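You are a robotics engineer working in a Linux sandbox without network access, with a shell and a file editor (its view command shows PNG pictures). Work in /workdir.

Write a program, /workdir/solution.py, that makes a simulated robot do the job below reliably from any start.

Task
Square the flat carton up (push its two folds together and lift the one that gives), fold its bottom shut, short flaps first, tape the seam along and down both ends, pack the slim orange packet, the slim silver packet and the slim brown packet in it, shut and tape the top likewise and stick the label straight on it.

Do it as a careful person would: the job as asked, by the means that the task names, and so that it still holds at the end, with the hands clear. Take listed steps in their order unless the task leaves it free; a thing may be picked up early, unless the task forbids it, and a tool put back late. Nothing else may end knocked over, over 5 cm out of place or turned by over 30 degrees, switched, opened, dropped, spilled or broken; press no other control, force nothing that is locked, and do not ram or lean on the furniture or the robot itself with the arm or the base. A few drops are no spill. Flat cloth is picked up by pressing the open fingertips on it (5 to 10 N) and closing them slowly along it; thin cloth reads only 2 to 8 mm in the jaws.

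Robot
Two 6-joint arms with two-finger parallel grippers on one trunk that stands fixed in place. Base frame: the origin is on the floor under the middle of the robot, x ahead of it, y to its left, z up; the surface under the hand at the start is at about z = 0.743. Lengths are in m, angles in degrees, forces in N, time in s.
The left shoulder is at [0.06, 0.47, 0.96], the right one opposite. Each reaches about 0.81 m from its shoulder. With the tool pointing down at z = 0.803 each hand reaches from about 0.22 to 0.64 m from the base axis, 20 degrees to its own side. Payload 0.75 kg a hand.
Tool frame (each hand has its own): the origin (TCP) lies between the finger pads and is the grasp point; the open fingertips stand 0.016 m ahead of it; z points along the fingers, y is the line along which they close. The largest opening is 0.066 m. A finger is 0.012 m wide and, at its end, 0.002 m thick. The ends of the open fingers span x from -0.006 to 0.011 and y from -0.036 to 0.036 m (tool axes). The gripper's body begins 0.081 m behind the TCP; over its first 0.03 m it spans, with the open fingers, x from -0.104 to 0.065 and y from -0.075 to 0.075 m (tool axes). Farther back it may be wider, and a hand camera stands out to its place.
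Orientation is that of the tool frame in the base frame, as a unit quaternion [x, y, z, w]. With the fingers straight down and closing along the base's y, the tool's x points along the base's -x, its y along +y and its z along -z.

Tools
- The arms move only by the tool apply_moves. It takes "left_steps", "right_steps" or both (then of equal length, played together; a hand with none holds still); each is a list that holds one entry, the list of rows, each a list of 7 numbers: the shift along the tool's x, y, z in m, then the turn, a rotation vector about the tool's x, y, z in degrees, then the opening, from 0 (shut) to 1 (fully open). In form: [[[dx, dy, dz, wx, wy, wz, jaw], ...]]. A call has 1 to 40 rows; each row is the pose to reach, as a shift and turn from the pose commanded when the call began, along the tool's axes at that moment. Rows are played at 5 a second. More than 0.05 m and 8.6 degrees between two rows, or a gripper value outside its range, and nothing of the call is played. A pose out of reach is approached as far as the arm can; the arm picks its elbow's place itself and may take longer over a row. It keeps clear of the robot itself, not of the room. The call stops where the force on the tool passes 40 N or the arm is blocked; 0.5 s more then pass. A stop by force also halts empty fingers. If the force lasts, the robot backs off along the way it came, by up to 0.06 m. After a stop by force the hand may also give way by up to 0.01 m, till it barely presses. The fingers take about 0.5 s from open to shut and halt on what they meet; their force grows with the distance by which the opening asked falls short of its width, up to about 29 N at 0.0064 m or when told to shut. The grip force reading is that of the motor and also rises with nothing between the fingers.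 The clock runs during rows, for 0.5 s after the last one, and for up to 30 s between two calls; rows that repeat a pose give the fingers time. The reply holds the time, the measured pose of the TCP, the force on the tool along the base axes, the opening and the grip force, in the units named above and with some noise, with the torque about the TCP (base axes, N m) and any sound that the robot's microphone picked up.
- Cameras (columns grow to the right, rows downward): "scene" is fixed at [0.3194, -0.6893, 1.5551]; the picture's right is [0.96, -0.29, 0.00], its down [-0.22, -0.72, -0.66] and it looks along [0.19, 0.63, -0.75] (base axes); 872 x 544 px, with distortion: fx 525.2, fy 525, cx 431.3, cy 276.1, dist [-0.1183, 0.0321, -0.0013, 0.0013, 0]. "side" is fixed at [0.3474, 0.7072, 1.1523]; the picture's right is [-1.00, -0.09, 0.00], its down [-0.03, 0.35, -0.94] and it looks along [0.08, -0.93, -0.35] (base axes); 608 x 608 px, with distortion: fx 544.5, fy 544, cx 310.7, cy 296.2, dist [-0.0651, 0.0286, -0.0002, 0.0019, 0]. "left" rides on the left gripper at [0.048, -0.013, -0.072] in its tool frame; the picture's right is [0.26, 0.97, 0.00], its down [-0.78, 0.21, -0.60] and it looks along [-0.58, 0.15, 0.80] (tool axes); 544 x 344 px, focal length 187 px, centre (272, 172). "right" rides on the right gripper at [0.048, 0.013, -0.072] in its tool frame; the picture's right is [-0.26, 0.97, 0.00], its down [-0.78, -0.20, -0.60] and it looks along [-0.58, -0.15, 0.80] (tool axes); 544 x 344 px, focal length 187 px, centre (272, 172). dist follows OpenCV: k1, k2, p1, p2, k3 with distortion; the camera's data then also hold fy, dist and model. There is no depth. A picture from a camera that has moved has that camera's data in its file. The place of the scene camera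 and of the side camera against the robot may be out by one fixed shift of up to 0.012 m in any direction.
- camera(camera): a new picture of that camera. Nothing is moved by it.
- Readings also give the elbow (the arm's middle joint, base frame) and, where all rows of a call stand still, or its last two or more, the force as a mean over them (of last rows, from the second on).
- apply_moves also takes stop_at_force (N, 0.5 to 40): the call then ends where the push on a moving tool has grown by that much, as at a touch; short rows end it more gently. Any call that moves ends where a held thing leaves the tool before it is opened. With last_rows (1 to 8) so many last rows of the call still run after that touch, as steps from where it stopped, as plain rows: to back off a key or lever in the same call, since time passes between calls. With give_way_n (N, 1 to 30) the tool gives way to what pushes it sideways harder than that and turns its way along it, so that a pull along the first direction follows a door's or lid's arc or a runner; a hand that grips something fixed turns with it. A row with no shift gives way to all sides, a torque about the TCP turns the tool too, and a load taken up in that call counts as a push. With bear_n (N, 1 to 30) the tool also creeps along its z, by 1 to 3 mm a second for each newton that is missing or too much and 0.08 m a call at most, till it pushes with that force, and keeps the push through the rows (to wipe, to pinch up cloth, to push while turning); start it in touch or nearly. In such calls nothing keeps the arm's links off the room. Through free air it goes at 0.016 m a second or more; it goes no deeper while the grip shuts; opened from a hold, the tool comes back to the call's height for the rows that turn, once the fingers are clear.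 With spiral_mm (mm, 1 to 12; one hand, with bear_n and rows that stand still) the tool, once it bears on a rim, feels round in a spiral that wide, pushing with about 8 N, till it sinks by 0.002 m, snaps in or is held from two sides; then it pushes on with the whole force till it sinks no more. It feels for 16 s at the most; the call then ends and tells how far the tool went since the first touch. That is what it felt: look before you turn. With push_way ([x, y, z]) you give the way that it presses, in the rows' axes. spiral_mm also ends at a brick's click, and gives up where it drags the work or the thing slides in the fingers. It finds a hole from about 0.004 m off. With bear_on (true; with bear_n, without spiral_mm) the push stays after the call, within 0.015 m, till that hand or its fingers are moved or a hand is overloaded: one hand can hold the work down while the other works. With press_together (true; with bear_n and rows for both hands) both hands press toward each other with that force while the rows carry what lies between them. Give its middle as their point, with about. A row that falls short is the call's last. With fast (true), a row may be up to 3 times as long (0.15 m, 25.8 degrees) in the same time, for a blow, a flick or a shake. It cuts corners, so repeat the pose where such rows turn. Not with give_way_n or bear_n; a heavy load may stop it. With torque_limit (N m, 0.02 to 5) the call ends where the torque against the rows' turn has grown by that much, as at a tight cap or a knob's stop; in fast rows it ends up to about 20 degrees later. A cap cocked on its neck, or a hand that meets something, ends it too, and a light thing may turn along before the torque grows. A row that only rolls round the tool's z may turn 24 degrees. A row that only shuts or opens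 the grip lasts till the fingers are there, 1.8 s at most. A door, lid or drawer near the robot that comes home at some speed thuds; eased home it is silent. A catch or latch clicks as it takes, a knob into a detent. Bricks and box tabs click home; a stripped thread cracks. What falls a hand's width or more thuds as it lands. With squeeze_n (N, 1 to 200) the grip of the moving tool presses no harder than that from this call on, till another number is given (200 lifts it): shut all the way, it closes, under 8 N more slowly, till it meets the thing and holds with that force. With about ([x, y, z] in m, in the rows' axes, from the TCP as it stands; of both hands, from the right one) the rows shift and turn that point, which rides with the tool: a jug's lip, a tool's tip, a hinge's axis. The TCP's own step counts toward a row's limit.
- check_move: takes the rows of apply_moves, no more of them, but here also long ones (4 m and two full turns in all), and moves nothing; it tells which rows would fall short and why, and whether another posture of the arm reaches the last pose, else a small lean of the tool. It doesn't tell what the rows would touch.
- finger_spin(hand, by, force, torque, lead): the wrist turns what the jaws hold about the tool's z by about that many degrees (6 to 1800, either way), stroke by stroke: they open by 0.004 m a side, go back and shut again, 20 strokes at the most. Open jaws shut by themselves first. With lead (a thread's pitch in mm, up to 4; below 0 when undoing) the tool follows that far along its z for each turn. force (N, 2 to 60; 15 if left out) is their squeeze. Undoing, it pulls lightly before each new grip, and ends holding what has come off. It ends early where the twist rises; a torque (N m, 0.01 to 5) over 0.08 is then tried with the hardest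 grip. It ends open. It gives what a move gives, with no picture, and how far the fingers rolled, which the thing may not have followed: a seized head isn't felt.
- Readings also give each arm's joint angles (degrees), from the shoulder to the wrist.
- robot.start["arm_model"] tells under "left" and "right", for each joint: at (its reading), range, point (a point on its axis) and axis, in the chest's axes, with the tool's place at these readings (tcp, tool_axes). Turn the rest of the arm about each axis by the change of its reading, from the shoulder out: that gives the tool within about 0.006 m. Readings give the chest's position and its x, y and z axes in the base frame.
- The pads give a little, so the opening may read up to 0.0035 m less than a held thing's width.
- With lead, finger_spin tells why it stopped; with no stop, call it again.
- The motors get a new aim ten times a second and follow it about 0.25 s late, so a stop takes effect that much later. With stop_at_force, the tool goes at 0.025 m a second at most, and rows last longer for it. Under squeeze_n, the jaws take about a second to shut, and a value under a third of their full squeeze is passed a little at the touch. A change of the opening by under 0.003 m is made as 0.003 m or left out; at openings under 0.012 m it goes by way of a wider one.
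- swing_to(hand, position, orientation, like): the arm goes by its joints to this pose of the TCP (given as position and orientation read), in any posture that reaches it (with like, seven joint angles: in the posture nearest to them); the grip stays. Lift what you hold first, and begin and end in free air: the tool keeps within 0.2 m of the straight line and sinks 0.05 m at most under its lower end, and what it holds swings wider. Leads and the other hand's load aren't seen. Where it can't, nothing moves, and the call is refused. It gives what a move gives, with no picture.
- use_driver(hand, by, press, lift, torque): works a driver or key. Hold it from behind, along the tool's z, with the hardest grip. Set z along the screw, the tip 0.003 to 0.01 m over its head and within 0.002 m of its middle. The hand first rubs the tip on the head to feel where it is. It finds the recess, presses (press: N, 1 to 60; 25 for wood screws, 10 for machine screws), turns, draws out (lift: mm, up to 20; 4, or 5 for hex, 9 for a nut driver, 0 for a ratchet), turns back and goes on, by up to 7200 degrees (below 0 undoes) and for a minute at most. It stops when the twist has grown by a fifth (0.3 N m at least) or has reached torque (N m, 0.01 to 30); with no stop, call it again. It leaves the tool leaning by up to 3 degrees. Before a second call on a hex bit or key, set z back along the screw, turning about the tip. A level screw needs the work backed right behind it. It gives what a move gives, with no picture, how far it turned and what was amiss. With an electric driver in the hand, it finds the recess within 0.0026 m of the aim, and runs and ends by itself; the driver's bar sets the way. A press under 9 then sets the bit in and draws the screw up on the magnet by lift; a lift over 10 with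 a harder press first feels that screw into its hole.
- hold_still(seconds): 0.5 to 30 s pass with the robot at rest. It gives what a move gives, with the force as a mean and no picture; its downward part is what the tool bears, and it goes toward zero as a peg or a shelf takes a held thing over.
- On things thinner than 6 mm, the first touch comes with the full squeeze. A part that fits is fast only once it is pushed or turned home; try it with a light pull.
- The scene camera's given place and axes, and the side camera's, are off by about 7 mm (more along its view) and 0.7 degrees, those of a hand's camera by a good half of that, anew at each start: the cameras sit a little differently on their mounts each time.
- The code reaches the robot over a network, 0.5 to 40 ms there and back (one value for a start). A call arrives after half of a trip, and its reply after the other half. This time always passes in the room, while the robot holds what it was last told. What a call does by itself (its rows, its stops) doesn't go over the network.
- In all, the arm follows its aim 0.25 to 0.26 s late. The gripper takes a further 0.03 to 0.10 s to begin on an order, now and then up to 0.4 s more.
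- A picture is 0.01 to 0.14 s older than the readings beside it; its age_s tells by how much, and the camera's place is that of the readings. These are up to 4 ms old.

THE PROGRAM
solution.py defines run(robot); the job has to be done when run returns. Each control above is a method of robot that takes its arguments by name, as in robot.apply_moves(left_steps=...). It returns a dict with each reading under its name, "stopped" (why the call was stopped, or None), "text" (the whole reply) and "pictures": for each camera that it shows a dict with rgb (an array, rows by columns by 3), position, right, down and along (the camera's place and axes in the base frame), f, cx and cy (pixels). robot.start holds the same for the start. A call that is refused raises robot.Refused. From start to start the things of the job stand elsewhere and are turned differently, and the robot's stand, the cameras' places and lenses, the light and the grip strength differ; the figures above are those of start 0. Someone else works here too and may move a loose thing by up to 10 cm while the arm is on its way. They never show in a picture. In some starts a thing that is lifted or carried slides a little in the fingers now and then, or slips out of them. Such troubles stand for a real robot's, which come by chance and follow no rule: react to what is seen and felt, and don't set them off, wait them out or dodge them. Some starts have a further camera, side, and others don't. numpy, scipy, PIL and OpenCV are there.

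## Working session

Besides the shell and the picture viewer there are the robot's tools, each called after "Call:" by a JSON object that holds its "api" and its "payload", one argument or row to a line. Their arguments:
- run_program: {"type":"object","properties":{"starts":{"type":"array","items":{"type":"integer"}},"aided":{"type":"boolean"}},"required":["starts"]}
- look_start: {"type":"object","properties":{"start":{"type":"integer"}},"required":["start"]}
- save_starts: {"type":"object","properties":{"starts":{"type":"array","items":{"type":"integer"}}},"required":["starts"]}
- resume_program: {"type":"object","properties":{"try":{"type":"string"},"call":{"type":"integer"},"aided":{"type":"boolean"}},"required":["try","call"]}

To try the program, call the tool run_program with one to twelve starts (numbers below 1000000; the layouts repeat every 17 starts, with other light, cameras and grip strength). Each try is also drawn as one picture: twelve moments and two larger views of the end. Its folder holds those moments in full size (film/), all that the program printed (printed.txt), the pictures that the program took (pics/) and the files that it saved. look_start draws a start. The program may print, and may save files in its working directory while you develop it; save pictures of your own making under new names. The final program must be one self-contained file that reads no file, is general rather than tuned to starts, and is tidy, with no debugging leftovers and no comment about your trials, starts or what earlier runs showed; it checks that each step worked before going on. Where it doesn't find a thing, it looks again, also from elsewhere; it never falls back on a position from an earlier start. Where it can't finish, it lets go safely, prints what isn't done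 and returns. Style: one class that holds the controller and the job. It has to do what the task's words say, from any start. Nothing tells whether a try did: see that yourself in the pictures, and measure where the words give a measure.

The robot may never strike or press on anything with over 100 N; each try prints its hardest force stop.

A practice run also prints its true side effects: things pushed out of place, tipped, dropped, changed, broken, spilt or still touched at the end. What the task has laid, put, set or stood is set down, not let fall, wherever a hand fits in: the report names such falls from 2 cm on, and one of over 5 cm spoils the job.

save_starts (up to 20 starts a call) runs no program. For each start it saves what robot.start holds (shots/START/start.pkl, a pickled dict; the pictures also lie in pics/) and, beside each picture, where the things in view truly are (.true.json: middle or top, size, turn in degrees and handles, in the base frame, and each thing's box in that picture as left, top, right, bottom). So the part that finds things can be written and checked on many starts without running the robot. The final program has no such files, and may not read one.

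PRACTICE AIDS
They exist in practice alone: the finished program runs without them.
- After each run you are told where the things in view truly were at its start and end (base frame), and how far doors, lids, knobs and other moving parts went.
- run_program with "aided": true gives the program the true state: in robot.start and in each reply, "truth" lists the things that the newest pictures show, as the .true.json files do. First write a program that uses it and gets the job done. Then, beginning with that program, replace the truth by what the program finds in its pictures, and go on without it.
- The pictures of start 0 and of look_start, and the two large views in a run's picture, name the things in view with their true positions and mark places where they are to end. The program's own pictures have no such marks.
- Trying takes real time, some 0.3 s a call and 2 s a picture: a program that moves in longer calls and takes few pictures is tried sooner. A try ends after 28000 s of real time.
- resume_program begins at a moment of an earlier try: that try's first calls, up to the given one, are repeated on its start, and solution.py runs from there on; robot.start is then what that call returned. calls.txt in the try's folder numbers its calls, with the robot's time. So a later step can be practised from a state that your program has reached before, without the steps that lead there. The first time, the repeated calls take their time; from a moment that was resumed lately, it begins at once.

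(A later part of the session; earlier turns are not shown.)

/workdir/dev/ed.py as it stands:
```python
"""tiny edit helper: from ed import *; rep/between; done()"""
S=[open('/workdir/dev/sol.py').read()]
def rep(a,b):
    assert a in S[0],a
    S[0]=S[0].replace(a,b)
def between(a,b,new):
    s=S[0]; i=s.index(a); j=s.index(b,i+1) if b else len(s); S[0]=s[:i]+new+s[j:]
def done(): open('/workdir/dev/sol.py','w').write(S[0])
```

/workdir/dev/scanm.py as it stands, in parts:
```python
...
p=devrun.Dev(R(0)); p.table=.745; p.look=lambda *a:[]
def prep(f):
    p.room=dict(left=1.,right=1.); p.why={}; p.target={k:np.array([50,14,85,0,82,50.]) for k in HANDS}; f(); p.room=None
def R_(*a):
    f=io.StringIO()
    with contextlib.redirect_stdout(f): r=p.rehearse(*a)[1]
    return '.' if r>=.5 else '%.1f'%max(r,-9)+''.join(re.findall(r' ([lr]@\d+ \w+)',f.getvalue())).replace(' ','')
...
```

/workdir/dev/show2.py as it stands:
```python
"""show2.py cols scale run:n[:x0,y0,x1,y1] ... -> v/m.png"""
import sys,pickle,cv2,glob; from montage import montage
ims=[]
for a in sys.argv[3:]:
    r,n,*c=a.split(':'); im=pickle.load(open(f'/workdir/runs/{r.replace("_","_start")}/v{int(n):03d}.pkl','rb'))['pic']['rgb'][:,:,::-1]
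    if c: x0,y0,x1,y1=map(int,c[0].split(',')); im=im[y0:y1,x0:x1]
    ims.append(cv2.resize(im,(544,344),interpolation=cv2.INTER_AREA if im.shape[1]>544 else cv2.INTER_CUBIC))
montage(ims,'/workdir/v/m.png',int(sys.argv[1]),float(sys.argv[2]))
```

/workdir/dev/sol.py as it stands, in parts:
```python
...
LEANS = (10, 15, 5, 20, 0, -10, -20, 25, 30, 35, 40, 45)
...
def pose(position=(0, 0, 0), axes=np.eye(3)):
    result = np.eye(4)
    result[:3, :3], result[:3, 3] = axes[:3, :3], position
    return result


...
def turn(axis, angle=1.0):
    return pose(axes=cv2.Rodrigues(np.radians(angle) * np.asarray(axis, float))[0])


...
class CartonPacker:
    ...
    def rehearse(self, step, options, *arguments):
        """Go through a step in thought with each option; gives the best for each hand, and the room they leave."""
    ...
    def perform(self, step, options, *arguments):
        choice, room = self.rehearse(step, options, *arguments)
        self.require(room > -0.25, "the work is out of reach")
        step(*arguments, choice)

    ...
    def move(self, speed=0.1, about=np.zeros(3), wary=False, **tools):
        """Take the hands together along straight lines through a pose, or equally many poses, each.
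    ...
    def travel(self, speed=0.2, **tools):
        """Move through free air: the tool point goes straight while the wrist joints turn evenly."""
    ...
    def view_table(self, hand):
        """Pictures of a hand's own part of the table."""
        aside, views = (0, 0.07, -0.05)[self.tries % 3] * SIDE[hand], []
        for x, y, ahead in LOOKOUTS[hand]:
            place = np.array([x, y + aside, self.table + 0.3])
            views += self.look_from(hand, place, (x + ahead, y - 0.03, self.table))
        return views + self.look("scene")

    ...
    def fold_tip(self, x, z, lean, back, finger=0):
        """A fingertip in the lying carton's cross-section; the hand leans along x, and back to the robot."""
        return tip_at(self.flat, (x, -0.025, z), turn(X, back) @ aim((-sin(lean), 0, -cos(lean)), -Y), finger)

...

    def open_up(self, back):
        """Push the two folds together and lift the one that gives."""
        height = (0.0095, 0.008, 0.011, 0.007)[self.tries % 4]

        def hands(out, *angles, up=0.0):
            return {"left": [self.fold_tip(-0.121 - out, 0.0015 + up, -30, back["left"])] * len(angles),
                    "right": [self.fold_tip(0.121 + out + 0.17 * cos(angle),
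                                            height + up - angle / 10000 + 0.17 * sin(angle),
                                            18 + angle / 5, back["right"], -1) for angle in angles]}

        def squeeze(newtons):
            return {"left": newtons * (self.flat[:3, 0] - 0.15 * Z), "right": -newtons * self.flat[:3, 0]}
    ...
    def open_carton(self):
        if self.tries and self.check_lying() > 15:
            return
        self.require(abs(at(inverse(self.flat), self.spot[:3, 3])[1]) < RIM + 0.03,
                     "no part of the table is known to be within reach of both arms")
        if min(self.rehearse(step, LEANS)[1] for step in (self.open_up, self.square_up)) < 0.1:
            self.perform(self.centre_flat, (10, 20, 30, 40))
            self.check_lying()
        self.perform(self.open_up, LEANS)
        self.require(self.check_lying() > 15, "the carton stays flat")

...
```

```bash
cd /workdir/dev; for r in 082_47 056_9 093_64 082_43; do echo $r; grep -n "open_up" /workdir/runs/${r/_/_start}/log.txt | cut -d: -f2- | cut -c1-120 | head -$([ $r = 082_47 ] && echo 19 || echo 7); done; sed -n 1132,1250p sol.py
```

```text
082_47
89 open_up:852 travel | l e 3,-1,0 F -3,3,-0 w0 | r e -0,1,-0 F -4,-1,2 w66 | c 0.467,-0.079,0.733 y-74 t0 w2 b0,-0,0,0 
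93 open_up:854 move | l e 2,0,3 F -2,3,2 w0 | r e 1,5,3 F 1,1,4 w66 | c 0.467,-0.079,0.733 y-74 t0 w2 b0,-0,0,0 t0,-0,0,
94 open_up:855 move | l e 1,1,1 F -2,3,1 w0 | r e 0,-0,1 F 3,0,-1 w66 | c 0.467,-0.079,0.733 y-74 t0 w2 b0,-0,0,0 t0,-0,
95 open_up:856 settle | l e 1,-1,1 F 1,0,1 w0 | c 0.467,-0.079,0.733 y-74 t0 w2 b0,-0,0,0 t0,-0,0,0
96 open_up:856 settle | l e -1,0,-0 F -0,0,1 w0 | r e -1,0,-2 F -3,-1,1 w66 | c 0.467,-0.079,0.733 y-74 t0 w2 b0,-0,0,0 
97 open_up:856 settle | r e 2,-1,-0 F 0,-0,-2 w66 | c 0.467,-0.079,0.733 y-74 t0 w2 b0,-0,0,0 t0,-0,0,0
98 open_up:857 press | l e -16,-19,4 F -2,3,1 w0 | r e -9,40,4 F 2,0,-1 w66 | c 0.465,-0.090,0.735 y-72 t1 w2 b0,-0,0,0 
99 open_up:859 move | l e -17,-32,12 F -2,2,0 w0 | r e -19,57,1 F -0,0,-2 w66 | c 0.467,-0.100,0.733 y-70 t0 w2 b0,0,-0,
100 open_up:861 move | l e -8,-19,8 F 1,-0,0 w0 | r e -9,21,1 F 0,-0,-2 w66 | c 0.467,-0.100,0.733 y-70 t0 w2 b0,0,-0,0 
101 open_up:870 move | l e -3,-4,-1 F 3,-3,-2 w0 | r e -3,8,1 F -1,2,-1 w66 | c 0.467,-0.100,0.733 y-70 t0 w2 b0,0,-0,0 
118 open_up:852 travel | l e 0,-0,1 F -2,3,0 w0 | r e -0,-2,-1 F -3,-1,1 w66 | c 0.467,-0.100,0.733 y-70 t0 w2 b0,0,-0,0
122 open_up:854 move | l e -2,1,0 F -2,3,1 w0 | r e 10,6,27 F -11,-1,29 w64 | c 0.467,-0.100,0.733 y-70 t0 w2 b0,0,-0,0 
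123 open_up:855 move | l e 0,3,1 F -2,3,1 w0 | r e 10,6,19 F 1,1,6 w66 | c 0.467,-0.100,0.733 y-70 t0 w2 b0,0,-0,0 t0,0,
124 open_up:856 settle | l e 0,-2,-0 F -2,4,2 w0 | r e 1,5,-1 F 0,2,12 w65 | c 0.469,-0.100,0.738 y-71 t2 w2 b0,0,0,0 t0
125 open_up:856 settle | l e -1,-1,-0 F 3,-3,-2 w0 | r e -2,3,-1 F 4,3,5 w65 | c 0.471,-0.101,0.738 y-72 t2 w2 b0,0,0,0 
126 open_up:856 settle | l e -2,-0,-1 F 2,-3,-2 w0 | r e -2,0,-1 F 4,3,4 w65 | c 0.471,-0.102,0.738 y-72 t2 w2 b0,0,0,0 
127 open_up:857 press | l e -7,-7,3 F -1,6,-3 w0 | r e -6,9,0 F 4,-6,7 w66 | c 0.471,-0.103,0.738 y-72 t2 w2 b0,0,0,0 t0
128 open_up:859 move | l e -8,-26,16 F -0,2,-0 w0 | r e -25,44,-12 F 0,-1,-2 w66 | c 0.472,-0.122,0.733 y-71 t0 w2 b0,-0
129 open_up:861 move | l e -4,-18,13 F 1,-2,-1 w0 | r e -9,11,-10 F 0,-0,-1 w66 | c 0.472,-0.122,0.733 y-71 t0 w2 b0,-0,
056_9
80 open_up:794 travel | l e -1,-0,1 F 0,0,1 w0 | r e -2,1,-1 F -2,-0,0 w66 | c 0.421,-0.060,0.743 y-77 t0 w2 b0,-0,0,0 t
84 open_up:796 move | l e -1,-2,1 F -1,1,3 w0 | r e 0,2,1 F 0,2,4 w66 | c 0.421,-0.060,0.743 y-77 t0 w2 b0,-0,0,0 t0,-0,
85 open_up:797 move | l e -1,0,-1 F -2,3,1 w0 | r e 0,-1,-1 F 2,-0,1 w66 | c 0.421,-0.060,0.743 y-77 t0 w2 b0,-0,0,0 t0,
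86 open_up:798 settle | l e 0,-1,-0 F -2,2,2 w0 | r e -0,-1,-0 F -0,-0,-2 w66 | c 0.421,-0.060,0.743 y-77 t0 w2 b0,-0,0,
87 open_up:799 press | l e -6,-19,9 F -2,1,-0 w0 | r e -11,33,4 F 0,-0,-1 w66 | c 0.419,-0.076,0.747 y-74 t2 w2 b0,-0,-0
88 open_up:801 move | l e -6,-26,13 F -2,2,0 w0 | r e -17,41,2 F -0,0,-1 w66 | c 0.420,-0.079,0.743 y-74 t0 w2 b0,0,-0,0
89 open_up:803 move | l e -1,-15,8 F 0,-1,-1 w0 | r e -7,15,2 F 0,-2,-2 w66 | c 0.420,-0.079,0.743 y-74 t0 w2 b0,0,-0,0 
093_64
88 open_up:872 travel | l e -1,2,-1 F -2,3,1 w0 | r e -2,2,0 F -2,-1,-1 w66 | c 0.467,-0.079,0.745 y-74 t0 w2 b0,-0,0,0 
92 open_up:874 move | l e -2,1,-1 F -2,2,2 w0 | r e 1,8,7 F -2,3,7 w65 | c 0.467,-0.079,0.745 y-74 t0 w2 b0,-0,0,0 t0,-0
93 open_up:875 move | l e 1,2,0 F -3,3,2 w0 | r e 1,1,4 F 2,0,0 w66 | c 0.467,-0.079,0.745 y-74 t0 w2 b0,-0,0,0 t0,-0,0,
94 open_up:876 settle | l e -1,-1,-1 F -2,3,2 w0 | r e -2,1,-2 F 1,0,2 w66 | c 0.467,-0.079,0.745 y-74 t0 w2 b0,-0,0,0 t
95 open_up:876 settle | l e -1,-2,-1 F 3,-4,-1 w0 | r e 0,-0,-0 F 0,-1,-2 w66 | c 0.467,-0.080,0.745 y-74 t0 w2 b0,-0,0,
96 open_up:876 settle | l e -1,-0,-1 F 2,-2,-1 w0 | c 0.467,-0.080,0.745 y-74 t0 w2 b0,-0,0,0 t0,-0,0,0
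97 open_up:877 press | l e -2,2,-0 F -3,13,-1 w0 | r e 1,5,1 F 4,-11,-1 w66 | c 0.467,-0.076,0.745 y-74 t0 w2 b0,-0,0,0 
082_43
87 open_up:852 travel | l e -1,-2,-2 F 1,-1,1 w0 | r e -2,0,-1 F -3,0,0 w66 | c 0.421,-0.060,0.744 y-77 t0 w2 b0,-0,0,0 
91 open_up:854 move | l e -1,-2,0 F -1,1,4 w0 | r e -1,3,0 F 0,1,5 w66 | c 0.421,-0.060,0.744 y-77 t0 w2 b0,-0,0,0 t0,-0
92 open_up:855 move | l e -1,1,-3 F -2,3,2 w0 | r e -2,-1,-2 F 0,-0,2 w66 | c 0.421,-0.060,0.744 y-77 t0 w2 b0,-0,0,0 t0
93 open_up:856 settle | l e -0,-1,-0 F 0,1,-3 w0 | r e -0,-1,-1 F -2,-2,-0 w66 | c 0.421,-0.060,0.744 y-77 t0 w2 b0,-0,0
94 open_up:856 settle | r e -0,1,0 F -2,0,1 w66 | c 0.421,-0.060,0.744 y-77 t0 w2 b0,-0,0,0 t0,-0,0,0
95 open_up:856 settle | r e -2,-0,-1 F 0,-0,0 w66 | c 0.421,-0.060,0.744 y-77 t0 w2 b0,-0,0,0 t0,-0,0,0
96 open_up:857 press | l e -1,-4,3 F -4,13,0 w0 | r e -2,1,-3 F 3,-12,1 w66 | c 0.421,-0.061,0.745 y-77 t0 w2 b0,-0,0,0 

    # ------------------------------------------------------------ the tape

    def find_gun(self, views, reach, yaws, shapes):
        """Find the tape gun on the table, within reach of where it is thought to be; gives how far off that was."""
        known, shifts = self.gun, np.arange(-reach, reach, 0.01)
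        frame, score, self.gun_shape = max(((*self.search(shape[:2], known, views, shifts, shifts, yaws, 0.01), shape)
                                            for shape in shapes), key=lambda found: found[1])
        frame, support = self.fit(self.gun_shape, frame, views, ON_THE_LEVEL, (0.01, 0.005, 0.003))
        self.require(score > 0.06 and support > 22, "the tape gun isn't in sight")
        self.lay_gun(frame)
        return gap(known, frame)[0]

    def lay_gun(self, frame):
        self.gun = frame
        self.obstacles["tape roll"] = (frame @ shift(0.094, 0.027), np.array([0.05, 0.05, 0.035]))

    def measure_hold(self, droop=0.025):
        """See how the gun hangs in the fingers; its roller may hang lower than it should by so much."""
        if self.room:
            return
        self.require(self.width("right") > 0.012, "the tape gun slipped from the fingers")
        views, gun = self.look(*HANDS, "scene"), self.tool("right") @ inverse(self.hold)
        gun, support = max((self.fit(GUN, gun @ turn(Y, sag), views, (10, 1, 6, 2, 12, 3), (0.012, 0.006, 0.003))
                            for sag in (0, -8, 8, -18)), key=lambda found: found[1])
        self.hold = inverse(gun) @ self.tool("right")
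        self.require(support > 20 and at(inverse(self.hold), ROLLER)[0] > 0.133 - droop, "the tape gun hangs amiss")

    @staticmethod
    def gun_hold(x, roll, lean, spin):
        """The tool in the gun's frame, at a point of its handle."""
        return shift(x) @ turn(X, roll) @ aim((sin(lean), 0, -cos(lean)), cos(spin) * X)

    def grasp_gun(self, x, roll, lean, spin):
        self.hold, self.jaw["right"] = self.gun_hold(x, roll, lean, spin), 0.8
        looking = self.gun_hold(x, roll, lean if spin else max(lean, 25), spin)
        self.travel(right=shift(z=0.14) @ self.gun @ looking @ shift(z=-0.04))
        self.require(self.room or self.find_gun(self.look("right", "scene"), 0.12, range(-30, 31, 6),
                                                [self.gun_shape]) < 0.025, "the tape gun was moved")
        self.move(right=[shift(z=0.04) @ self.gun @ self.hold, self.gun @ self.hold])
        self.settle("right")
        self.grip("right", 0)
        self.require(0.015 < self.width("right") < 0.035, "the fingers missed the gun's handle")
        del self.obstacles["tape roll"]
        if self.gun_home is None:
            self.gun_home = self.gun

    def slide_gun(self, goal, grip):
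        """Take the gun by its handle and slide it over the table."""
        x, roll, lean, spin = grip["right"]
        self.grasp_gun(x, roll, lean, spin)
        self.move(speed=0.08, right=[blend(self.gun, goal, share) @ self.gun_hold(x, roll * (1 - share), lean, spin)
                                     for share in np.linspace(0, 1, 9)])
        self.lay_gun(goal)
        self.let_go("right")

    def turn_gun_over(self, grip):
        """Lift the gun by its handle's end till it hangs, and lay it down on its other face, nose first."""
        x, roll, lean, spin = grip["right"]
        self.grasp_gun(x, roll, lean, spin)
        place = self.gun_ready[:3, 3] + 0.31 * Z
        self.move(right=[shift(z=0.05) @ self.goal("right"), pose(place, self.gun) @ self.gun_hold(0, 0, 0, spin)])
        self.travel(right=pose(place, self.gun_ready) @ self.gun_hold(0, 0, 0, spin + 180))
        arc = [(0.18, 0.29), *((0.2 - 0.31 * sin(angle), 0.275 * cos(angle) - 0.023) for angle in range(10, 86, 15))]
        self.move(speed=0.08, right=[shift(z=z) @ self.gun_ready @ self.gun_hold(x, 0, 35, spin + 180) for x, z in arc])
        self.let_go("right")

    def nudge_gun(self, lean):
        """With the fingertips on its roll, draw a lying gun toward free room, or tip a standing one that way."""
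        body = at(self.gun, self.gun_shape[-1][0])
        start = np.append(body[:, :2].mean(axis=0), body[:, 2].max() + 0.003)
        way, force, self.jaw["right"] = (at(self.gun_ready, (0.06, 0, 0)) - start) * (1, 1, 0), 10, 0.6
        if start[2] > self.table + 0.08:
            side = self.gun[:3, 1] * np.sign(self.gun[:3, 1] @ way - 0.06)
            start, way, force, self.jaw["right"] = start + 0.005 * side - 0.003 * Z, 0.09 * side - 0.015 * Z, 6, 0.0
        ahead = unit((start - SHOULDER["right"]) * (1, 1, 0))
        first, last = (tip_at(pose(point), 0 * Z, aim(sin(angle) * ahead - cos(angle) * Z, -ahead))
                       for point, angle in ((start, lean["right"]), (start + way, 10 + lean["right"] / 3)))
        self.travel(right=shift(z=0.1) @ first)
        self.move(speed=0.06, right=first)
        self.press(right=-force * Z)
        self.move(speed=0.06, about=FINGERTIP, right=last)
        self.rise(0.25, ["right"])

    def bring_gun(self, goal):
        """Look for the gun and see to it that it lies at a goal, the right way up; in stages, if need be."""
        for _ in range(5):
            self.gun = pose((0.52, -0.38, self.table + GUN_HEIGHT))
            self.find_gun(self.view_table("right"), 0.35, range(0, 360, 6), [GUN, GUN_UPSIDE_DOWN, *GUN_ON_EDGE])
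            plans = []
            if self.gun_shape is GUN:
                if np.all(np.less(gap(self.gun, goal), (0.02, 10))):
                    return
                plans.append((self.slide_gun, GUN_GRIPS, goal))
            if self.gun_shape is GUN_UPSIDE_DOWN:
                plans.append((self.turn_gun_over, [grip for grip in GUN_GRIPS if grip[0] < 0]))
            if plans and np.any(np.greater(gap(self.gun, self.gun_ready), (0.05, 25))):
                halfway = pose(self.gun_ready[:3, 3], blend(self.gun, self.gun_ready, 0.5))
                plans.append((self.slide_gun, GUN_GRIPS, halfway))
            rooms = [min(self.rehearse(*plan)[1], 0.5) for plan in plans]
            best = np.argmax([*rooms, -0.15])
            self.perform(*[*plans, (self.nudge_gun, (10, 20, 30, 40, 50))][best])
            if self.gun_shape is GUN and best == 0:
                return
        raise RuntimeError("the tape gun won't come to its place")

    def take_gun(self):
        """Lift the gun level: the hand leans so far that the handle's end lies against it."""
        self.grasp_gun(0, 0, 35, 0)
        self.hold, self.push["right"] = self.gun_hold(0, 0, GUN_SAG, 0), 3 * Z
        self.lift("right", *(shift(z=height) @ self.gun @ self.hold for height in (0.03, 0.28)))
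        self.measure_hold()

    def gun_at(self, x, z, pitch):
        """The tool pose that has the gun's roller at a point in the seam's plane."""
        return self.top() @ pose((x, 0, z), aim(-Y, (cos(pitch), 0, -sin(pitch)))) @ pose(-ROLLER) @ self.hold

    def roll(self, *stations):
        """Lead the roller through stations: x, z, the gun's pitch, and the push along x and z."""
```

```bash
cd /workdir/dev; cat > e.py <<'E'
from ed import *
rep('''    def open_up(self, back):
        """Push the two folds together and lift the one that gives."""
        height = (0.0095, 0.008, 0.011, 0.007)[self.tries % 4]
''','''    def clear_fold(self, back):
        """Nudge away a packet that lies so near the left fold that the leaning hand would bear on it."""
        first, *way = (self.fold_tip(x, z, -5, back["left"]) for x, z in
                       ((-0.11, 0.09), (-0.11, 0.012), (-0.162, 0.012), (-0.15, 0.012), (-0.14, 0.09)))
        self.jaw["left"] = 0.1
        self.travel(left=first)
        self.move(speed=0.05, left=way)

    def open_up(self, back):
        """Push the two folds together and lift the one that gives."""
        height = (0.008, 0.007, 0.0095, 0.006)[self.tries % 4]
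''')
rep('''        if min(self.rehearse(step, LEANS)[1] for step in (self.open_up, self.square_up)) < 0.1:''',
'''        if min(self.rehearse(step, LEANS)[1] for step in (self.clear_fold, self.open_up, self.square_up)) < 0.1:''')
rep('''        self.perform(self.open_up, LEANS)
''','''        self.perform(self.clear_fold, LEANS)
        self.perform(self.open_up, LEANS)
''')
done()
E
./py e.py; cat scanm.py | head -60
```

```text
from off import *
import devrun,io,contextlib,re
p=devrun.Dev(R(0)); p.table=.745; p.look=lambda *a:[]
def prep(f):
    p.room=dict(left=1.,right=1.); p.why={}; p.target={k:np.array([50,14,85,0,82,50.]) for k in HANDS}; f(); p.room=None
def R_(*a):
    f=io.StringIO()
    with contextlib.redirect_stdout(f): r=p.rehearse(*a)[1]
    return '.' if r>=.5 else '%.1f'%max(r,-9)+''.join(re.findall(r' ([lr]@\d+ \w+)',f.getvalue())).replace(' ','')
if sys.argv[1]=='a':
  for x,y in itertools.product((.33,.42,.52),(-.19,-.07,.05)):
    out=[]
    for yaw in (-120,-105,-90,-70,-55):
        p.flat=pose((x,y,p.table),turn(Z,yaw)); p.skew=2; p.spot=pose((np.clip(x,.41,.425),-.08,p.table),turn(Z,-25)); prep(lambda:p.stand_by(at(p.flat,(.06,0,.03)),.25))
        o=R_(p.open_up,LEANS); p.skew=50; o+=' '+R_(p.square_up,LEANS); p.skew=88; p.flat=p.flat@shift(.05); o+=' '+R_(p.stand_up,FLAP_GRIPS); out.append(o)
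    print(x,y,*out,sep=' | ',flush=True)
if sys.argv[1]=='b':
  p.gun_ready=pose((0.45,-0.47,p.table+GUN_HEIGHT),turn(Z,55))
  for x,y in itertools.product((.32,.45,.6),(-.64,-.5,-.36)):
    out=[]
    for yaw in (-35,-10,15,40):
        H=pose((x,y,p.table+GUN_HEIGHT),turn(Z,yaw)); prep(lambda:p.view_table('right')); p.lay_gun(H); o=R_(p.slide_gun,GUN_GRIPS,p.gun_ready); p.lay_gun(p.gun_ready); out.append(o+' '+R_(p.slide_gun,GUN_GRIPS,H))
    print(x,y,*out,sep=' | ',flush=True)
if sys.argv[1]=='c':
  p.box=pose((.42,-.085,p.table+TAPED),turn(Z,-25))
  for x,y in itertools.product((.24,.3,.45,.58),(.14,.25,.36,.45)):
    out=[]
    for yaw in (-90,-60,-30,0,30,60):
        p.packet=pose((x,y,p.table),turn(Z,yaw)); prep(lambda:p.view_table('left')); out.append(R_(p.pack,PACKET_GRIPS,'orange',1))
    print(x,y,*out,sep=' | ',flush=True)
if sys.argv[1]=='d':
  for x,y in itertools.product((.31,.54),(-.19,-.07,.05)):
    out=[]
    for yaw in (-120,-105,-90,-70,-55):
        p.flat=pose((x,y,p.table),turn(Z,yaw)); p.skew=2; prep(lambda:p.stand_by(at(p.flat,(.06,0,.03)),.25)); out.append(R_(p.centre_flat,(10,20,30,40)))
    print(x,y,*out,sep=' | ',flush=True)
if sys.argv[1]=='e':
  p.spot=pose((.42,-.08,p.table),turn(Z,-25)); p.label=shift(.59,.145,p.table+LABEL_HEIGHT); p.obstacles['feeder']=(p.label@shift(0.015,0,-LABEL_HEIGHT/2),np.array([0.072,0.06,0.04]))
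  for h,(x,y) in itertools.product((RIM,TAPED),((.42,-.08),(.37,-.05),(.37,-.13),(.47,-.13),(.46,-.04))):
    out=[]
    for yaw in (-55,-41,-25,-10,10):
        p.box=pose((x,y,p.table+h),turn(Z,yaw)); prep(lambda:p.stand_by(p.box[:3,3],h+RIM+.05)); out.append((setattr(p,"flaps_up",0),R_(p.place_box,FLAP_GRIPS))[1])
    print(h,x,y,*out,sep=' | ',flush=True)
if sys.argv[1]=='f':
  p.table=float(sys.argv[2]); h={'b':RIM,'t':TAPED}[sys.argv[3]]; p.gun_ready=pose((0.45,-0.47,p.table+GUN_HEIGHT),turn(Z,55))
  for x,y in itertools.product((.39,.41,.425,.44),(-.06,-.08,-.1,-.12)):
    out=[]
    for yaw in (-35,-30,-25,-20):
        p.box=pose((x,y,p.table+h),turn(Z,yaw)); prep(lambda:p.stand_by(p.box[:3,3],h+RIM+.05)); o=R_(p.fold_short_flaps,(0,5,10,-5,15))+' '+R_(p.fold_long_flaps,(0,10,-10,20))
        p.hold=p.gun_hold(-.005,0,51,0); prep(lambda:(p.fold_long_flaps(dict(right=0)),p.travel(right=shift(z=.28)@p.gun_ready@p.hold))); out.append(o+' '+R_(p.tape_seam,(12,16,20,24)))
    print(x,y,*out,sep=' | ',flush=True)
if sys.argv[1]=='g':
  p.table=float(sys.argv[2])
  for x,y in itertools.product((.4,.42,.44),(-.08,-.095,-.11)):
    out=[]
    for yaw in (-32,-27,-22):
        p.spot=pose((.42,-.09,p.table),turn(Z,-27)); p.clearing=pose((.42,-.15,p.table),turn(Z,-4)); p.obstacles.pop('feeder',0)
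        p.box=pose((x,y,p.table+RIM),turn(Z,yaw)); prep(lambda:p.stand_by(p.box[:3,3],2*RIM+.05)); o=[R_(p.turn_over,TURNING_GRIPS),R_(p.place_box,FLAP_GRIPS)]
        p.box=pose((x,y,p.table+TAPED),turn(Z,yaw)); p.packet=pose((.44,.2,p.table),turn(Z,0)); prep(lambda:p.view_table('left')); o+=[R_(p.pack,PACKET_GRIPS[:12],'orange',-1)]
        p.label=shift(.62,.2,p.table+LABEL_HEIGHT); p.packet=p.floor(); o+=[R_(p.shove,(0,180),1),R_(p.shove,(0,180),-1),R_(p.stick_label,LABEL_GRIPS)]; out.append(' '.join(o))
```

```bash
cd /workdir/dev; sed -i 's/self.jaw\["left"\] = 0.1$/self.jaw["left"] = 0.0/' sol.py; cat >> scanm.py <<'E'
if sys.argv[1]=='h':
  for x,y in itertools.product((.33,.42,.47,.52),(-.19,-.13,-.07,.05)):
    out=[]
    for yaw in (-120,-105,-90,-70,-55):
        p.flat=pose((x,y,p.table),turn(Z,yaw)); p.skew=2; prep(lambda:p.view_table('left'))
        out.append(R_(p.clear_fold,LEANS)+' '+R_(p.open_up,LEANS))
    print(x,y,*out,sep=' | ',flush=True)
E
cd /tmp; /workdir/dev/py /workdir/dev/scanm.py h
```

```text
0.33 | -0.19 | . -2.0r@883obst | . . | . . | . . | . -1.2l@882obst
0.33 | -0.13 | . -2.0r@882obst | . . | . . | . . | . -1.2l@882obst
0.33 | -0.07 | . -2.0r@882obst | . . | . . | . . | . -1.2l@882obst
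0.33 | 0.05 | . -2.0r@882obst | . . | . . | . . | . -1.2l@882obst
0.42 | -0.19 | . . | . . | . . | -9.0l@863far . | -9.0l@863far .
0.42 | -0.13 | . . | . . | . . | . . | . .
0.42 | -0.07 | . . | . . | . . | . . | . .
0.42 | 0.05 | . . | . . | . . | . . | . .
0.47 | -0.19 | . . | . . | . . | -9.0l@863far . | -9.0l@863far .
0.47 | -0.13 | . . | . . | . . | . . | -9.0l@863far .
0.47 | -0.07 | . . | . . | . . | . . | . .
0.47 | 0.05 | . . | . . | . . | . . | . .
0.52 | -0.19 | -1.1l@864q2 -1.3l@887q2 | -0.3l@864q2 . | -9.0l@863far . | -9.0l@863far . | -9.0l@863far .
0.52 | -0.13 | . . | . . | . . | -0.9l@864q2 . | -9.0l@863far .
0.52 | -0.07 | . . | . . | . . | . . | . .
0.52 | 0.05 | . . | . . | . . | . . | . .
```

```bash
cd /workdir/dev; grep -n "missed\|has a gap" -B12 /workdir/runs/093_start63/out.txt /workdir/runs/093_start64/out.txt -h | cut -c1-170; grep -n "has a gap" -B22 -A16 /workdir/runs/093_start66/out.txt -h | cut -c1-170
```

```text
50-  box 326 moved 15 err 1,-1 -0.1 score 0.76 at 0.425,-0.091 -4
51-  tape 329 .................................................
52-CK 329 7:right_box t 568.4 c 0.427,-0.004,0.792 y-4 t90 w90 b91,91,90,90 t-0,0,0,0
53-  box 334 moved 0 err 0,-1 0.1 score 0.79 at 0.425,-0.091 -4
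54-  > place_box [(15, 0, 0), (15, 0, 0)] room 1.0 1.0
55-  box 338 moved 1 err -0,-2 -0.1 score 0.74 at 0.424,-0.091 -4
56-  box 348 moved 1 err -0,0 -0.2 score 0.81 at 0.410,-0.077 -25
57-  packet orange 358 err 4,-0 0 score 0.72
58-  > pack orange 1 [(0, 180, 24), (0, 0, 20)] room 1.0 1.0
59-  > pack orange 1 [(0, 180, 24), (0, 0, 20)] room 1.0 1.0
60-  packet orange 361 err 5,-1 0 score 1.00
61-!! 366 ['pack_packet:1532', 'pack:1334'] c 0.444,0.001,0.792 y-25 t90 w90 b91,91,90,90 t-0,0,0,0
62:Couldn't pack the orange packet: the fingers missed the orange packet
--
50-  box 328 moved 20 err 1,-0 0.4 score 0.74 at 0.445,-0.172 -4
51-  tape 331 .................................................
52-CK 331 7:right_box t 577.0 c 0.442,-0.086,0.795 y-4 t90 w89 b90,90,90,90 t-0,0,0,0
53-  box 336 moved 0 err 1,-1 0.6 score 0.72 at 0.445,-0.172 -3
54-  > place_box [(15, 0, 0), (15, 0, 0)] room 1.0 1.0
55-  box 340 moved 1 err 2,-0 -0.2 score 0.83 at 0.445,-0.172 -4
56-  box 350 moved 2 err 1,-0 0.1 score 0.78 at 0.424,-0.080 -25
57-  packet orange 360 err -0,-0 0 score 0.50
58-  > pack orange 1 [(0, 0, 28), (0, 0, 20)] room 1.0 1.0
59-  > pack orange 1 [(0, 0, 28), (0, 0, 20)] room 1.0 1.0
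60-  packet orange 363 err -4,-1 0 score 0.89
61-!! 369 ['pack_packet:1532', 'pack:1334'] c 0.452,-0.002,0.795 y-25 t90 w89 b90,90,90,90 t-0,0,0,0
62:Couldn't pack the orange packet: the fingers missed the orange packet
19-  gun 151 moved 144 err 3,-3 0.4 score 0.74,0.20,0.16,0.22 299 tilt 0
20-  > slide_gun [(0, 0, 0, 180), (0, 0, 0, 180)] room 1.0 1.0
21-  > slide_gun [(0, 0, 0, 180), (0, 0, 0, 180)] room 1.0 1.0
22-  > slide_gun [(0, 0, 0, 180), (0, 0, 0, 180)] room 1.0 1.0
23-  gun 154 moved 1 err 2,-3 0.2 score 0.41 71 tilt 0
24-  box 166 moved 0 err -7,3 0.1 score 0.71 at 0.422,-0.090 -27
25-  > fold_short_flaps [0, 0] room 1.0 1.0
26-  box 170 moved 2 err -5,4 -1.1 score 0.44 at 0.424,-0.089 -28
27-  box 185 moved 5 err 2,-2 -0.2 score 0.39 at 0.418,-0.089 -27
28-  > fold_long_flaps [0, 0] room 1.0 1.0
29-  box 189 moved 1 err 2,-3 0.2 score 0.36 at 0.419,-0.089 -27
30-  box 205 moved 3 err -1,1 -0.3 score 0.60 at 0.417,-0.091 -27
31-  gun 208 moved 0 err 2,-3 0.6 score 0.82 154 tilt 0
32-  hold 217 -2,-1,-1 sag 50 roller err 4,1,-1 rot 0.1,-0.4,1.3 n 97
33-  > tape_seam [12, 12] room 1.0 1.0
34-  hold 223 -2,-1,2 sag 50 roller err 2,-1,-2 rot -0.1,-0.0,-0.9 n 119
35-  hold 232 -3,-1,1 sag 50 roller err 1,-1,0 rot -0.9,-0.1,-1.0 n 120
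36-  hold 244 -1,-1,-0 sag 50 roller err 2,4,3 rot 0.6,0.7,0.2 n 98
37-   >> 251 roll:1253 move heard: snap
38-  box 266 moved 3 err -1,1 -0.1 score 0.79 at 0.419,-0.090 -27
39-  tape 276 ###############################################..
40-!! 276 ['seal:1505'] c 0.459,-0.019,0.876 y153 t90 w89 b97,94,90,90 t0,-0,-0,2
41:Couldn't shut and tape the bottom: the tape has a gap
42-  box 287 moved 0 err -1,1 -0.0 score 0.79 at 0.419,-0.090 -27
43-  tape 297 ###############################################..
44-  gun 307 moved 113 err 1,-4 0.6 score 0.75,0.18,0.25,0.18 290 tilt 0
45-  box 312 moved 0 err -1,1 -0.0 score 0.78 at 0.419,-0.089 -27
46-  > fold_long_flaps [0, 0] room 1.0 1.0
47-  box 316 moved 1 err -0,1 -0.0 score 0.60 at 0.420,-0.090 -27
48-  box 332 moved 1 err -1,0 -0.3 score 0.61 at 0.419,-0.090 -27
49-  gun 335 moved 1 err 2,-4 1.1 score 0.82 158 tilt 0
50-  hold 345 -4,-2,-0 sag 48 roller err 4,-0,3 rot -0.2,-2.2,0.7 n 95
51-  > tape_seam [12, 12] room 1.0 1.0
52-  hold 351 -3,-1,0 sag 48 roller err 1,-0,-0 rot 0.9,-0.7,-1.0 n 119
53-  hold 360 -4,-1,1 sag 48 roller err 1,-0,-0 rot 0.3,-0.7,-1.0 n 108
54-  hold 372 -3,-0,-2 sag 48 roller err 2,6,6 rot 0.5,-0.5,0.6 n 97
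55-   >> 379 roll:1253 move heard: snap
56-  box 394 moved 1 err -0,0 0.1 score 0.81 at 0.420,-0.090 -27
57-  tape 404 #################################################
```

```bash
cd /workdir/dev; ./L 093_63 359 368 110; sed -n 63,72p ../runs/093_start63/out.txt | cut -c1-150; grep "pack:13.. grip" ../runs/093_start63/log.txt | cut -c1-70; ./L 093_64 361 371 110;  sed -n 63,72p ../runs/093_start64/out.txt | cut -c1-150; grep "pack:13.. grip" ../runs/093_start64/log.txt | cut -c1-70; ./L 093_66 240 258 170; sed -n 1258,1313p sol.py
```

```text
359 pack:1325 travel | l e 2,2,-1 F 1,-1,1 w66 | c 0.444,0.001,0.792 y-25 t90 w90 b91,91,90,90 t-0,0,0,0
360 pack:1326 move | l e -0,0,-0 F 0,-0,2 w66 | c 0.444,0.001,0.792 y-25 t90 w90 b91,91,90,90 t-0,0,0,0
362 pack:1330 move | l e 1,2,-0 F -1,2,1 w66 | c 0.444,0.001,0.792 y-25 t90 w90 b91,91,90,90 t-0,0,0,0
363 pack:1331 settle | l e -1,1,-1 F -1,2,1 w66 | c 0.444,0.001,0.792 y-25 t90 w90 b91,91,90,90 t-0,0,0,0
364 pack:1331 settle | l e 1,0,1 F -0,1,-2 w66 | c 0.444,0.001,0.792 y-25 t90 w90 b91,91,90,90 t-0,0,0,0
365 pack:1332 move | l e 2,-1,1 F -1,1,2 w66 | c 0.444,0.001,0.792 y-25 t90 w90 b91,91,90,90 t-0,0,0,0
366 pack:1333 grip | l e 1,-2,0 F -1,1,1 w0 | c 0.444,0.001,0.792 y-25 t90 w90 b91,91,90,90 t-0,0,0,0
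367 recover:601 press | l e 0,0,0 F 0,1,-1 w0 | r e 0,0,0 F -0,-0,0 w66 | c 0.444,0.001,0.792 y-25 t90 w90 b91
368 recover:603 grip | r e 0,0,0 F 2,-0,0 w66 | c 0.444,0.001,0.792 y-25 t90 w90 b91,91,90,90 t-0,0,0,0
  box 377 moved 2 err 1,-0 -0.1 score 0.80 at 0.412,-0.077 -25
  inbox 380 orange score -0.10 seen -32,-88 true -332,295,-41 -56
  box 385 moved 1 err 0,0 -0.2 score 0.79 at 0.411,-0.077 -25
  packet orange 395 err 7,1 -0 score 0.25
  > pack orange 1 [(0.03, 190, 28), (0, 0, 20)] l@1330 obst room 0.4 1.0
  > pack orange 1 [(0.03, 190, 28), (0, 0, 20)] l@1330 obst room 0.4 1.0
  packet orange 398 err 4,-1 0 score 0.98
  box 411 moved 1 err 1,-1 -0.2 score 0.42 at 0.411,-0.078 -25
  box 421 moved 1 err 0,-0 -0.1 score 0.80 at 0.411,-0.077 -25
  inbox 424 orange score 0.89 seen 40,2 true 32,3,-34 -1
366 pack:1333 grip | l e 1,-2,0 F -1,1,1 w0 | c 0.444,0.001,0.792 y-25
404 pack:1333 grip | l e -2,2,-1 F -0,-0,2 w52 | c 0.444,0.001,0.792 y
415 pack:1346 grip | l e 0,-1,2 F 0,1,2 w58 | c 0.444,0.001,0.792 y-25
464 pack:1333 grip | l e -1,2,-2 F -1,0,3 w51 | c 0.439,0.004,0.792 y-
477 pack:1346 grip | l e -0,1,-1 F -2,5,1 w58 | c 0.439,0.004,0.792 y-
525 pack:1333 grip | l e 2,-1,1 F -2,2,2 w52 | c 0.439,0.004,0.792 y-2
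539 pack:1346 grip | l e -2,5,-5 F -2,4,1 w58 | c 0.439,0.006,0.792 y-
361 pack:1325 travel | l e 2,2,2 F 3,-1,0 w66 | c 0.452,-0.002,0.795 y-25 t90 w89 b90,90,90,90 t-0,0,0,0
362 pack:1326 move | l e 1,-0,-1 F 1,-0,1 w66 | c 0.452,-0.002,0.795 y-25 t90 w89 b90,90,90,90 t-0,0,0,0
364 pack:1330 move | l e -1,0,-2 F 1,-1,2 w66 | c 0.452,-0.002,0.795 y-25 t90 w89 b90,90,90,90 t-0,0,0,0
365 pack:1331 settle | l e 0,-1,2 F -1,-0,-1 w66 | c 0.452,-0.002,0.795 y-25 t90 w89 b90,90,90,90 t-0,0,0,0
366 pack:1331 settle | l e 2,2,-1 F -2,1,1 w66 | c 0.452,-0.002,0.795 y-25 t90 w89 b90,90,90,90 t-0,0,0,0
367 pack:1331 settle | l e 1,-1,2 F 1,1,-2 w66 | c 0.452,-0.002,0.795 y-25 t90 w89 b90,90,90,90 t-0,0,0,0
368 pack:1332 move | l e -0,-1,0 F -2,1,2 w66 | c 0.452,-0.002,0.795 y-25 t90 w89 b90,90,90,90 t-0,0,0,0
369 pack:1333 grip | l e -1,-2,-1 F -1,1,1 w0 | c 0.452,-0.002,0.795 y-25 t90 w89 b90,90,90,90 t-0,0,0,0
370 recover:601 press | l e 0,-0,0 F 0,1,1 w0 | r e 0,0,0 F 1,0,0 w66 | c 0.452,-0.002,0.795 y-25 t90 w89 b90,
371 recover:603 grip | r e 0,0,0 F 0,0,-0 w66 | c 0.452,-0.002,0.795 y-25 t90 w89 b90,90,90,90 t-0,0,0,0
  box 380 moved 0 err 2,-0 0.1 score 0.76 at 0.425,-0.080 -25
  inbox 383 orange score -0.10 seen -32,-88 true -191,137,-42 -67
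  box 388 moved 0 err 2,-0 0.2 score 0.77 at 0.425,-0.080 -25
  packet orange 398 err -1,-0 -1 score 0.43
  > pack orange 1 [(0, 0, 28), (0, 0, 20)] room 1.0 1.0
  > pack orange 1 [(0, 0, 28), (0, 0, 20)] room 1.0 1.0
  packet orange 401 err -4,-0 -1 score 0.89
  box 414 moved 0 err 1,-0 0.4 score 0.48 at 0.424,-0.080 -25
  box 426 moved 0 err 2,-0 0.2 score 0.77 at 0.425,-0.080 -25
  inbox 429 orange score 0.88 seen 12,3 true 7,4,-34 -0
369 pack:1333 grip | l e -1,-2,-1 F -1,1,1 w0 | c 0.452,-0.002,0.795 y
407 pack:1333 grip | l e 2,-1,0 F -2,1,3 w52 | c 0.452,-0.002,0.795 y-
420 pack:1346 grip | l e -0,0,0 F -2,3,1 w58 | c 0.452,-0.002,0.795 y-
469 pack:1333 grip | l e -1,2,-2 F -1,1,0 w52 | c 0.452,-0.002,0.795 y
483 pack:1346 grip | l e -2,0,0 F -2,4,1 w58 | c 0.452,-0.002,0.795 y-
532 pack:1333 grip | l e 3,-1,2 F -1,0,2 w51 | c 0.452,-0.002,0.795 y-
546 pack:1346 grip | l e 1,1,-2 F 1,-2,0 w58 | c 0.452,-0.002,0.795 y-
240 roll:1253 move | r e -0,0,-2 F 0,-5,-4 w22 | c 0.458,-0.019,0.876 y153 t90 w89 b97,94,90,90 t0,-0,-1,6
    roller (-0.13, 0.016, 30, 0, 0) -137,1,11
241 roll:1253 move | r e 1,0,-2 F 1,-5,-5 w22 | c 0.458,-0.019,0.876 y153 t90 w89 b97,94,90,90 t0,-0,-1,6
    roller (-0.143, 0.01, 15, 0, 0) -150,1,3
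245 roll:1253 move | r e 1,0,-2 F 0,0,-3 w22 | c 0.458,-0.019,0.876 y153 t90 w89 b97,94,90,90 t0,-0,-1,6
    roller (-0.142, -0.006, 12, 0, 0) -145,2,-15
246 roll:1253 move | r e 3,-0,-4 F -3,6,-6 w22 | c 0.458,-0.019,0.876 y153 t90 w89 b97,94,90,90 t0,-0,-0,6 heard: rip
    roller (-0.133, -0.006, 12, 4, 0) -137,3,-21
247 roll:1253 move | r e 5,-1,-5 F -4,6,-6 w23 | c 0.458,-0.019,0.876 y153 t90 w89 b97,94,90,90 t0,-0,-0,6 heard: rip
    roller (-0.127, -0.006, 12, 7, 0) -137,2,-34
248 roll:1253 move | r e 5,-2,-1 F -5,2,-3 w23 | c 0.458,-0.019,0.876 y153 t90 w89 b97,94,90,90 t0,-0,-0,6 heard: rip
    roller (-0.127, -0.02, 12, 7, 0) -137,1,-46
249 roll:1253 move | r e 5,-1,-2 F -5,0,-2 w23 | c 0.458,-0.019,0.876 y153 t90 w89 b97,94,90,90 t0,-0,-0,6
    roller (-0.127, -0.04, 12, 7, 0) -136,1,-66
250 roll:1253 move | r e 7,-0,-3 F -5,5,-4 w24 | c 0.458,-0.019,0.876 y153 t90 w89 b97,94,90,90 t0,-0,-0,6
    roller (-0.118, -0.025, 32, 7, 0) -138,-0,-50
251 roll:1253 move | r e 8,-1,-4 F -4,6,-5 w24 | c 0.458,-0.019,0.876 y153 t90 w89 b97,94,90,90 t0,-0,-0,6 heard: snap
    roller (-0.118, -0.025, 42, 7, 0) -138,1,-46
252 roll:1253 move | r e 6,-1,-4 F -2,6,-5 w24 | c 0.458,-0.019,0.876 y153 t90 w89 b97,94,90,90 t0,-0,-0,6
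    roller (-0.118, -0.025, 52, 7, 0) -144,1,-42
253 roll:1253 move | r e 1,-0,-0 F 0,-2,-4 w23 | c 0.458,-0.019,0.876 y153 t90 w89 b97,94,90,90 t0,-0,-0,6
    roller (-0.23, -0.02, 50, 0, 0) -258,4,-34
254 tape_seam:1278 travel | r e 2,0,1 F -0,3,-3 w23 | c 0.458,-0.019,0.876 y153 t90 w89 b97,94,90,90 t0,-0,-0,6
255 set_down:591 travel | r e 1,-1,-2 F -2,0,-4 w22 | c 0.458,-0.019,0.876 y153 t90 w89 b97,94,90,90 t0,-0,-0,6
256 set_down:592 move | r e 4,-2,3 F -2,-0,-1 w22 | c 0.458,-0.019,0.876 y153 t90 w89 b97,94,90,90 t0,-0,-0,6
257 let_go:583 press | r e 3,-1,2 F -2,0,0 w22 | c 0.458,-0.019,0.876 y153 t90 w89 b97,94,90,90 t0,-0,-0,6
258 let_go:584 grip | r e 4,-1,2 F -2,-0,1 w52 | c 0.458,-0.019,0.876 y153 t90 w89 b97,94,90,90 t0,-0,-0,6
        """Lead the roller through stations: x, z, the gun's pitch, and the push along x and z."""
        for x, z, pitch, ahead, up in stations:
            self.push["right"] = (3 + up) * Z + ahead * self.box[:3, 0]
            self.move(speed=0.08, about=at(inverse(self.hold), ROLLER), right=[self.gun_at(x, z, pitch)] * 3)

    def tape_seam(self, pitch):
        """Run one strip up the far wall, along the seam and down the near wall, and cut it."""
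        low = pitch["right"]
        self.travel(right=shift(-0.03, -0.17, 0.02) @ self.gun_at(0.17, 0, 80))
        self.move(right=shift(y=-0.09) @ self.gun_at(0.17, 0, 80))
        self.roll((0.16, -0.045, 80, 0, 0))
        self.measure_hold()
        self.roll((0.135, -0.045, 80, 0, 0), (0.113, -0.045, 80, -6, 0), (0.115, -0.008, 80, -6, 0),
                  (0.128, -0.002, 80, 0, 0), (0.13, 0.018, 80, 0, 1), (0.112, 0.02, 80, 0, 0))
        self.measure_hold(0.15)
        self.roll((0.115, 0.014, 80, 0, -6), (0.06, 0.014, 80, 0, -6))
        self.push["left"] = 0 * Z
        self.move(left=[self.seam_tip("left", 0.035, 0.02, 0, 35, 1)] * 4)
        self.jaw["left"] = 0.0
        self.move(left=self.seam_tip("left", 0.065, 0.02, 32, 22))
        self.push["left"] = -10 * Z
        self.move(left=[self.seam_tip("left", 0.065, 0.002, 32, 22)] * 4)
        self.roll((-0.1, 0.014, 50, 0, -7), (-0.12, 0.014, 45, 0, -7), (-0.13, 0.016, 30, 0, 0),
                  (-0.143, 0.01, low + 3, 0, 0))
        self.measure_hold(0.15)
        self.roll((-0.142, -0.006, low, 0, 0), (-0.133, -0.006, low, 4, 0),
                  *((-0.127, z, low, 7, 0) for z in (-0.006, -0.02, -0.04)))
        self.roll(*((-0.118, -0.025, tilt, 7, 0) for tilt in (32, 42, 52)), (-0.23, -0.02, 50, 0, 0))
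        self.travel(right=shift(0, -0.16, 0.08) @ self.goal("right"))

    def tape_marks(self, top, views, contrast):
        """For points up the near wall, along the seam and down the far wall: whether a view shows tape there."""
        depths = np.arange(-0.03, -0.002, 0.006)
        marks = []
        for points, normal in ((block((-HALF_LENGTH,), (0,), depths), -X),
                               (block(np.linspace(-0.114, 0.114, 39), (0,), (0.002,)), Z),
                               (block((HALF_LENGTH,), (0,), depths[::-1]), X)):
            marks.append(np.zeros(len(points), bool))
            for view, side in itertools.product(views, (-Y, Y)):
                eye, rows = self.eye(view), at(top, [points + 0.01 * side, points + 0.042 * side])
                on, beside = sample(view["tint"], project(view, eye, rows)).sum(axis=2)
                facing = unit(at(inverse(top), eye[:3, 3]) - points) @ normal > 0.2
                marks[-1] |= facing & (beside > 0.4) & (on > beside + contrast)
        return np.hstack(marks)

    def is_taped(self):
        """Look at the seam from its sides and from beyond both its ends; gives whether the tape has no gap."""
        self.view_box()
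        views, top = self.look(*HANDS, "scene"), self.top()
        for hand, side in SIDE.items():
            views += self.look_from(hand, at(top, (-side * 0.195, side * 0.11, 0.08)), at(top, (-side * 0.1, 0, -0.02)))
        marks = self.tape_marks(top, views + self.look("scene"), 0.08)
        return np.all(marks[:-1] | marks[1:])

    # ------------------------------------------------------------ the packets
```

```bash
cd /workdir/dev; ./L 093_66 219 233 120; grep -n "is_taped\|look_from" ../runs/093_start66/log.txt | sed -n 1,200p | awk -F: '$2+0>=266 && $2+0<=276 || $2+0>=394 && $2+0<=404' | cut -c1-60
```

```text
219 tape_seam:1259 move | r e -0,1,-0 F -2,-1,-4 w22 | c 0.457,-0.021,0.876 y153 t90 w89 b97,91,90,90 t0,-0,-2,7
220 roll:1253 move | r e -1,-0,0 F -5,-3,-6 w22 | c 0.457,-0.021,0.876 y153 t90 w89 b97,91,90,90 t0,-0,-2,7
    roller (0.16, -0.045, 80, 0, 0) 154,-1,-42
224 roll:1253 move | r e 3,0,-3 F 6,2,-3 w22 | c 0.457,-0.021,0.876 y153 t90 w89 b97,91,90,90 t0,-0,-2,7
    roller (0.135, -0.045, 80, 0, 0) 134,-1,-46
225 roll:1253 move | r e 3,-1,-1 F 8,0,-3 w23 | c 0.457,-0.021,0.876 y153 t90 w89 b97,91,90,90 t0,-0,-2,7
    roller (0.113, -0.045, 80, -6, 0) 134,-5,-43
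226 roll:1253 move | r e -0,1,1 F -1,-4,-7 w23 | c 0.457,-0.020,0.876 y153 t90 w89 b97,91,90,90 t0,-0,-2,7 heard: rip
    roller (0.115, -0.008, 80, -6, 0) 133,-1,-5
227 roll:1253 move | r e 2,-1,-0 F -4,-2,-6 w22 | c 0.457,-0.020,0.876 y153 t90 w89 b97,91,90,90 t0,-0,-1,6
    roller (0.128, -0.002, 80, 0, 0) 134,-2,-1
228 roll:1253 move | r e 1,-1,2 F -5,-3,-7 w22 | c 0.457,-0.020,0.876 y153 t90 w89 b97,91,90,90 t0,-0,-1,6
    roller (0.13, 0.018, 80, 0, 1) 128,-2,20
229 roll:1253 move | r e 1,0,-4 F 6,4,-1 w22 | c 0.457,-0.020,0.876 y153 t90 w89 b97,91,90,90 t0,-0,-1,6
    roller (0.112, 0.02, 80, 0, 0) 113,-2,16
233 roll:1253 move | r e -0,1,-2 F 1,1,5 w22 | c 0.457,-0.020,0.876 y153 t90 w89 b97,91,90,90 t0,-0,-1,6 heard: rip
    roller (0.115, 0.014, 80, 0, -6) 111,0,13
289:267 is_taped:1298 look left
290:268 is_taped:1298 look right
291:269 is_taped:1298 look scene
292:270 look_from:623 travel | l e -0,0,-3 F -0,0,2 w66 | c 
293:271 look_from:625 wait | c 0.459,-0.019,0.876 y153 t90 w
294:272 look_from:626 look left
295:273 look_from:623 travel | r e -0,-2,0 F -4,1,-1 w66 | c
296:274 look_from:625 wait | c 0.459,-0.019,0.876 y153 t90 w
297:275 look_from:626 look right
298:276 is_taped:1301 look scene
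439:395 is_taped:1298 look left
440:396 is_taped:1298 look right
441:397 is_taped:1298 look scene
442:398 look_from:623 travel | l e -0,1,-2 F 0,0,1 w66 | c 0
443:399 look_from:625 wait | c 0.459,-0.019,0.876 y153 t90 w
444:400 look_from:626 look left
445:401 look_from:623 travel | r e -1,-1,0 F -4,-1,-1 w66 | 
446:402 look_from:625 wait | c 0.459,-0.019,0.876 y153 t90 w
447:403 look_from:626 look right
448:404 is_taped:1301 look scene
```

```bash
cd /workdir/dev; ./py show2.py 2 1.0 093_66:272 093_66:275 093_66:400 093_66:403
```

```text
(no output)
```

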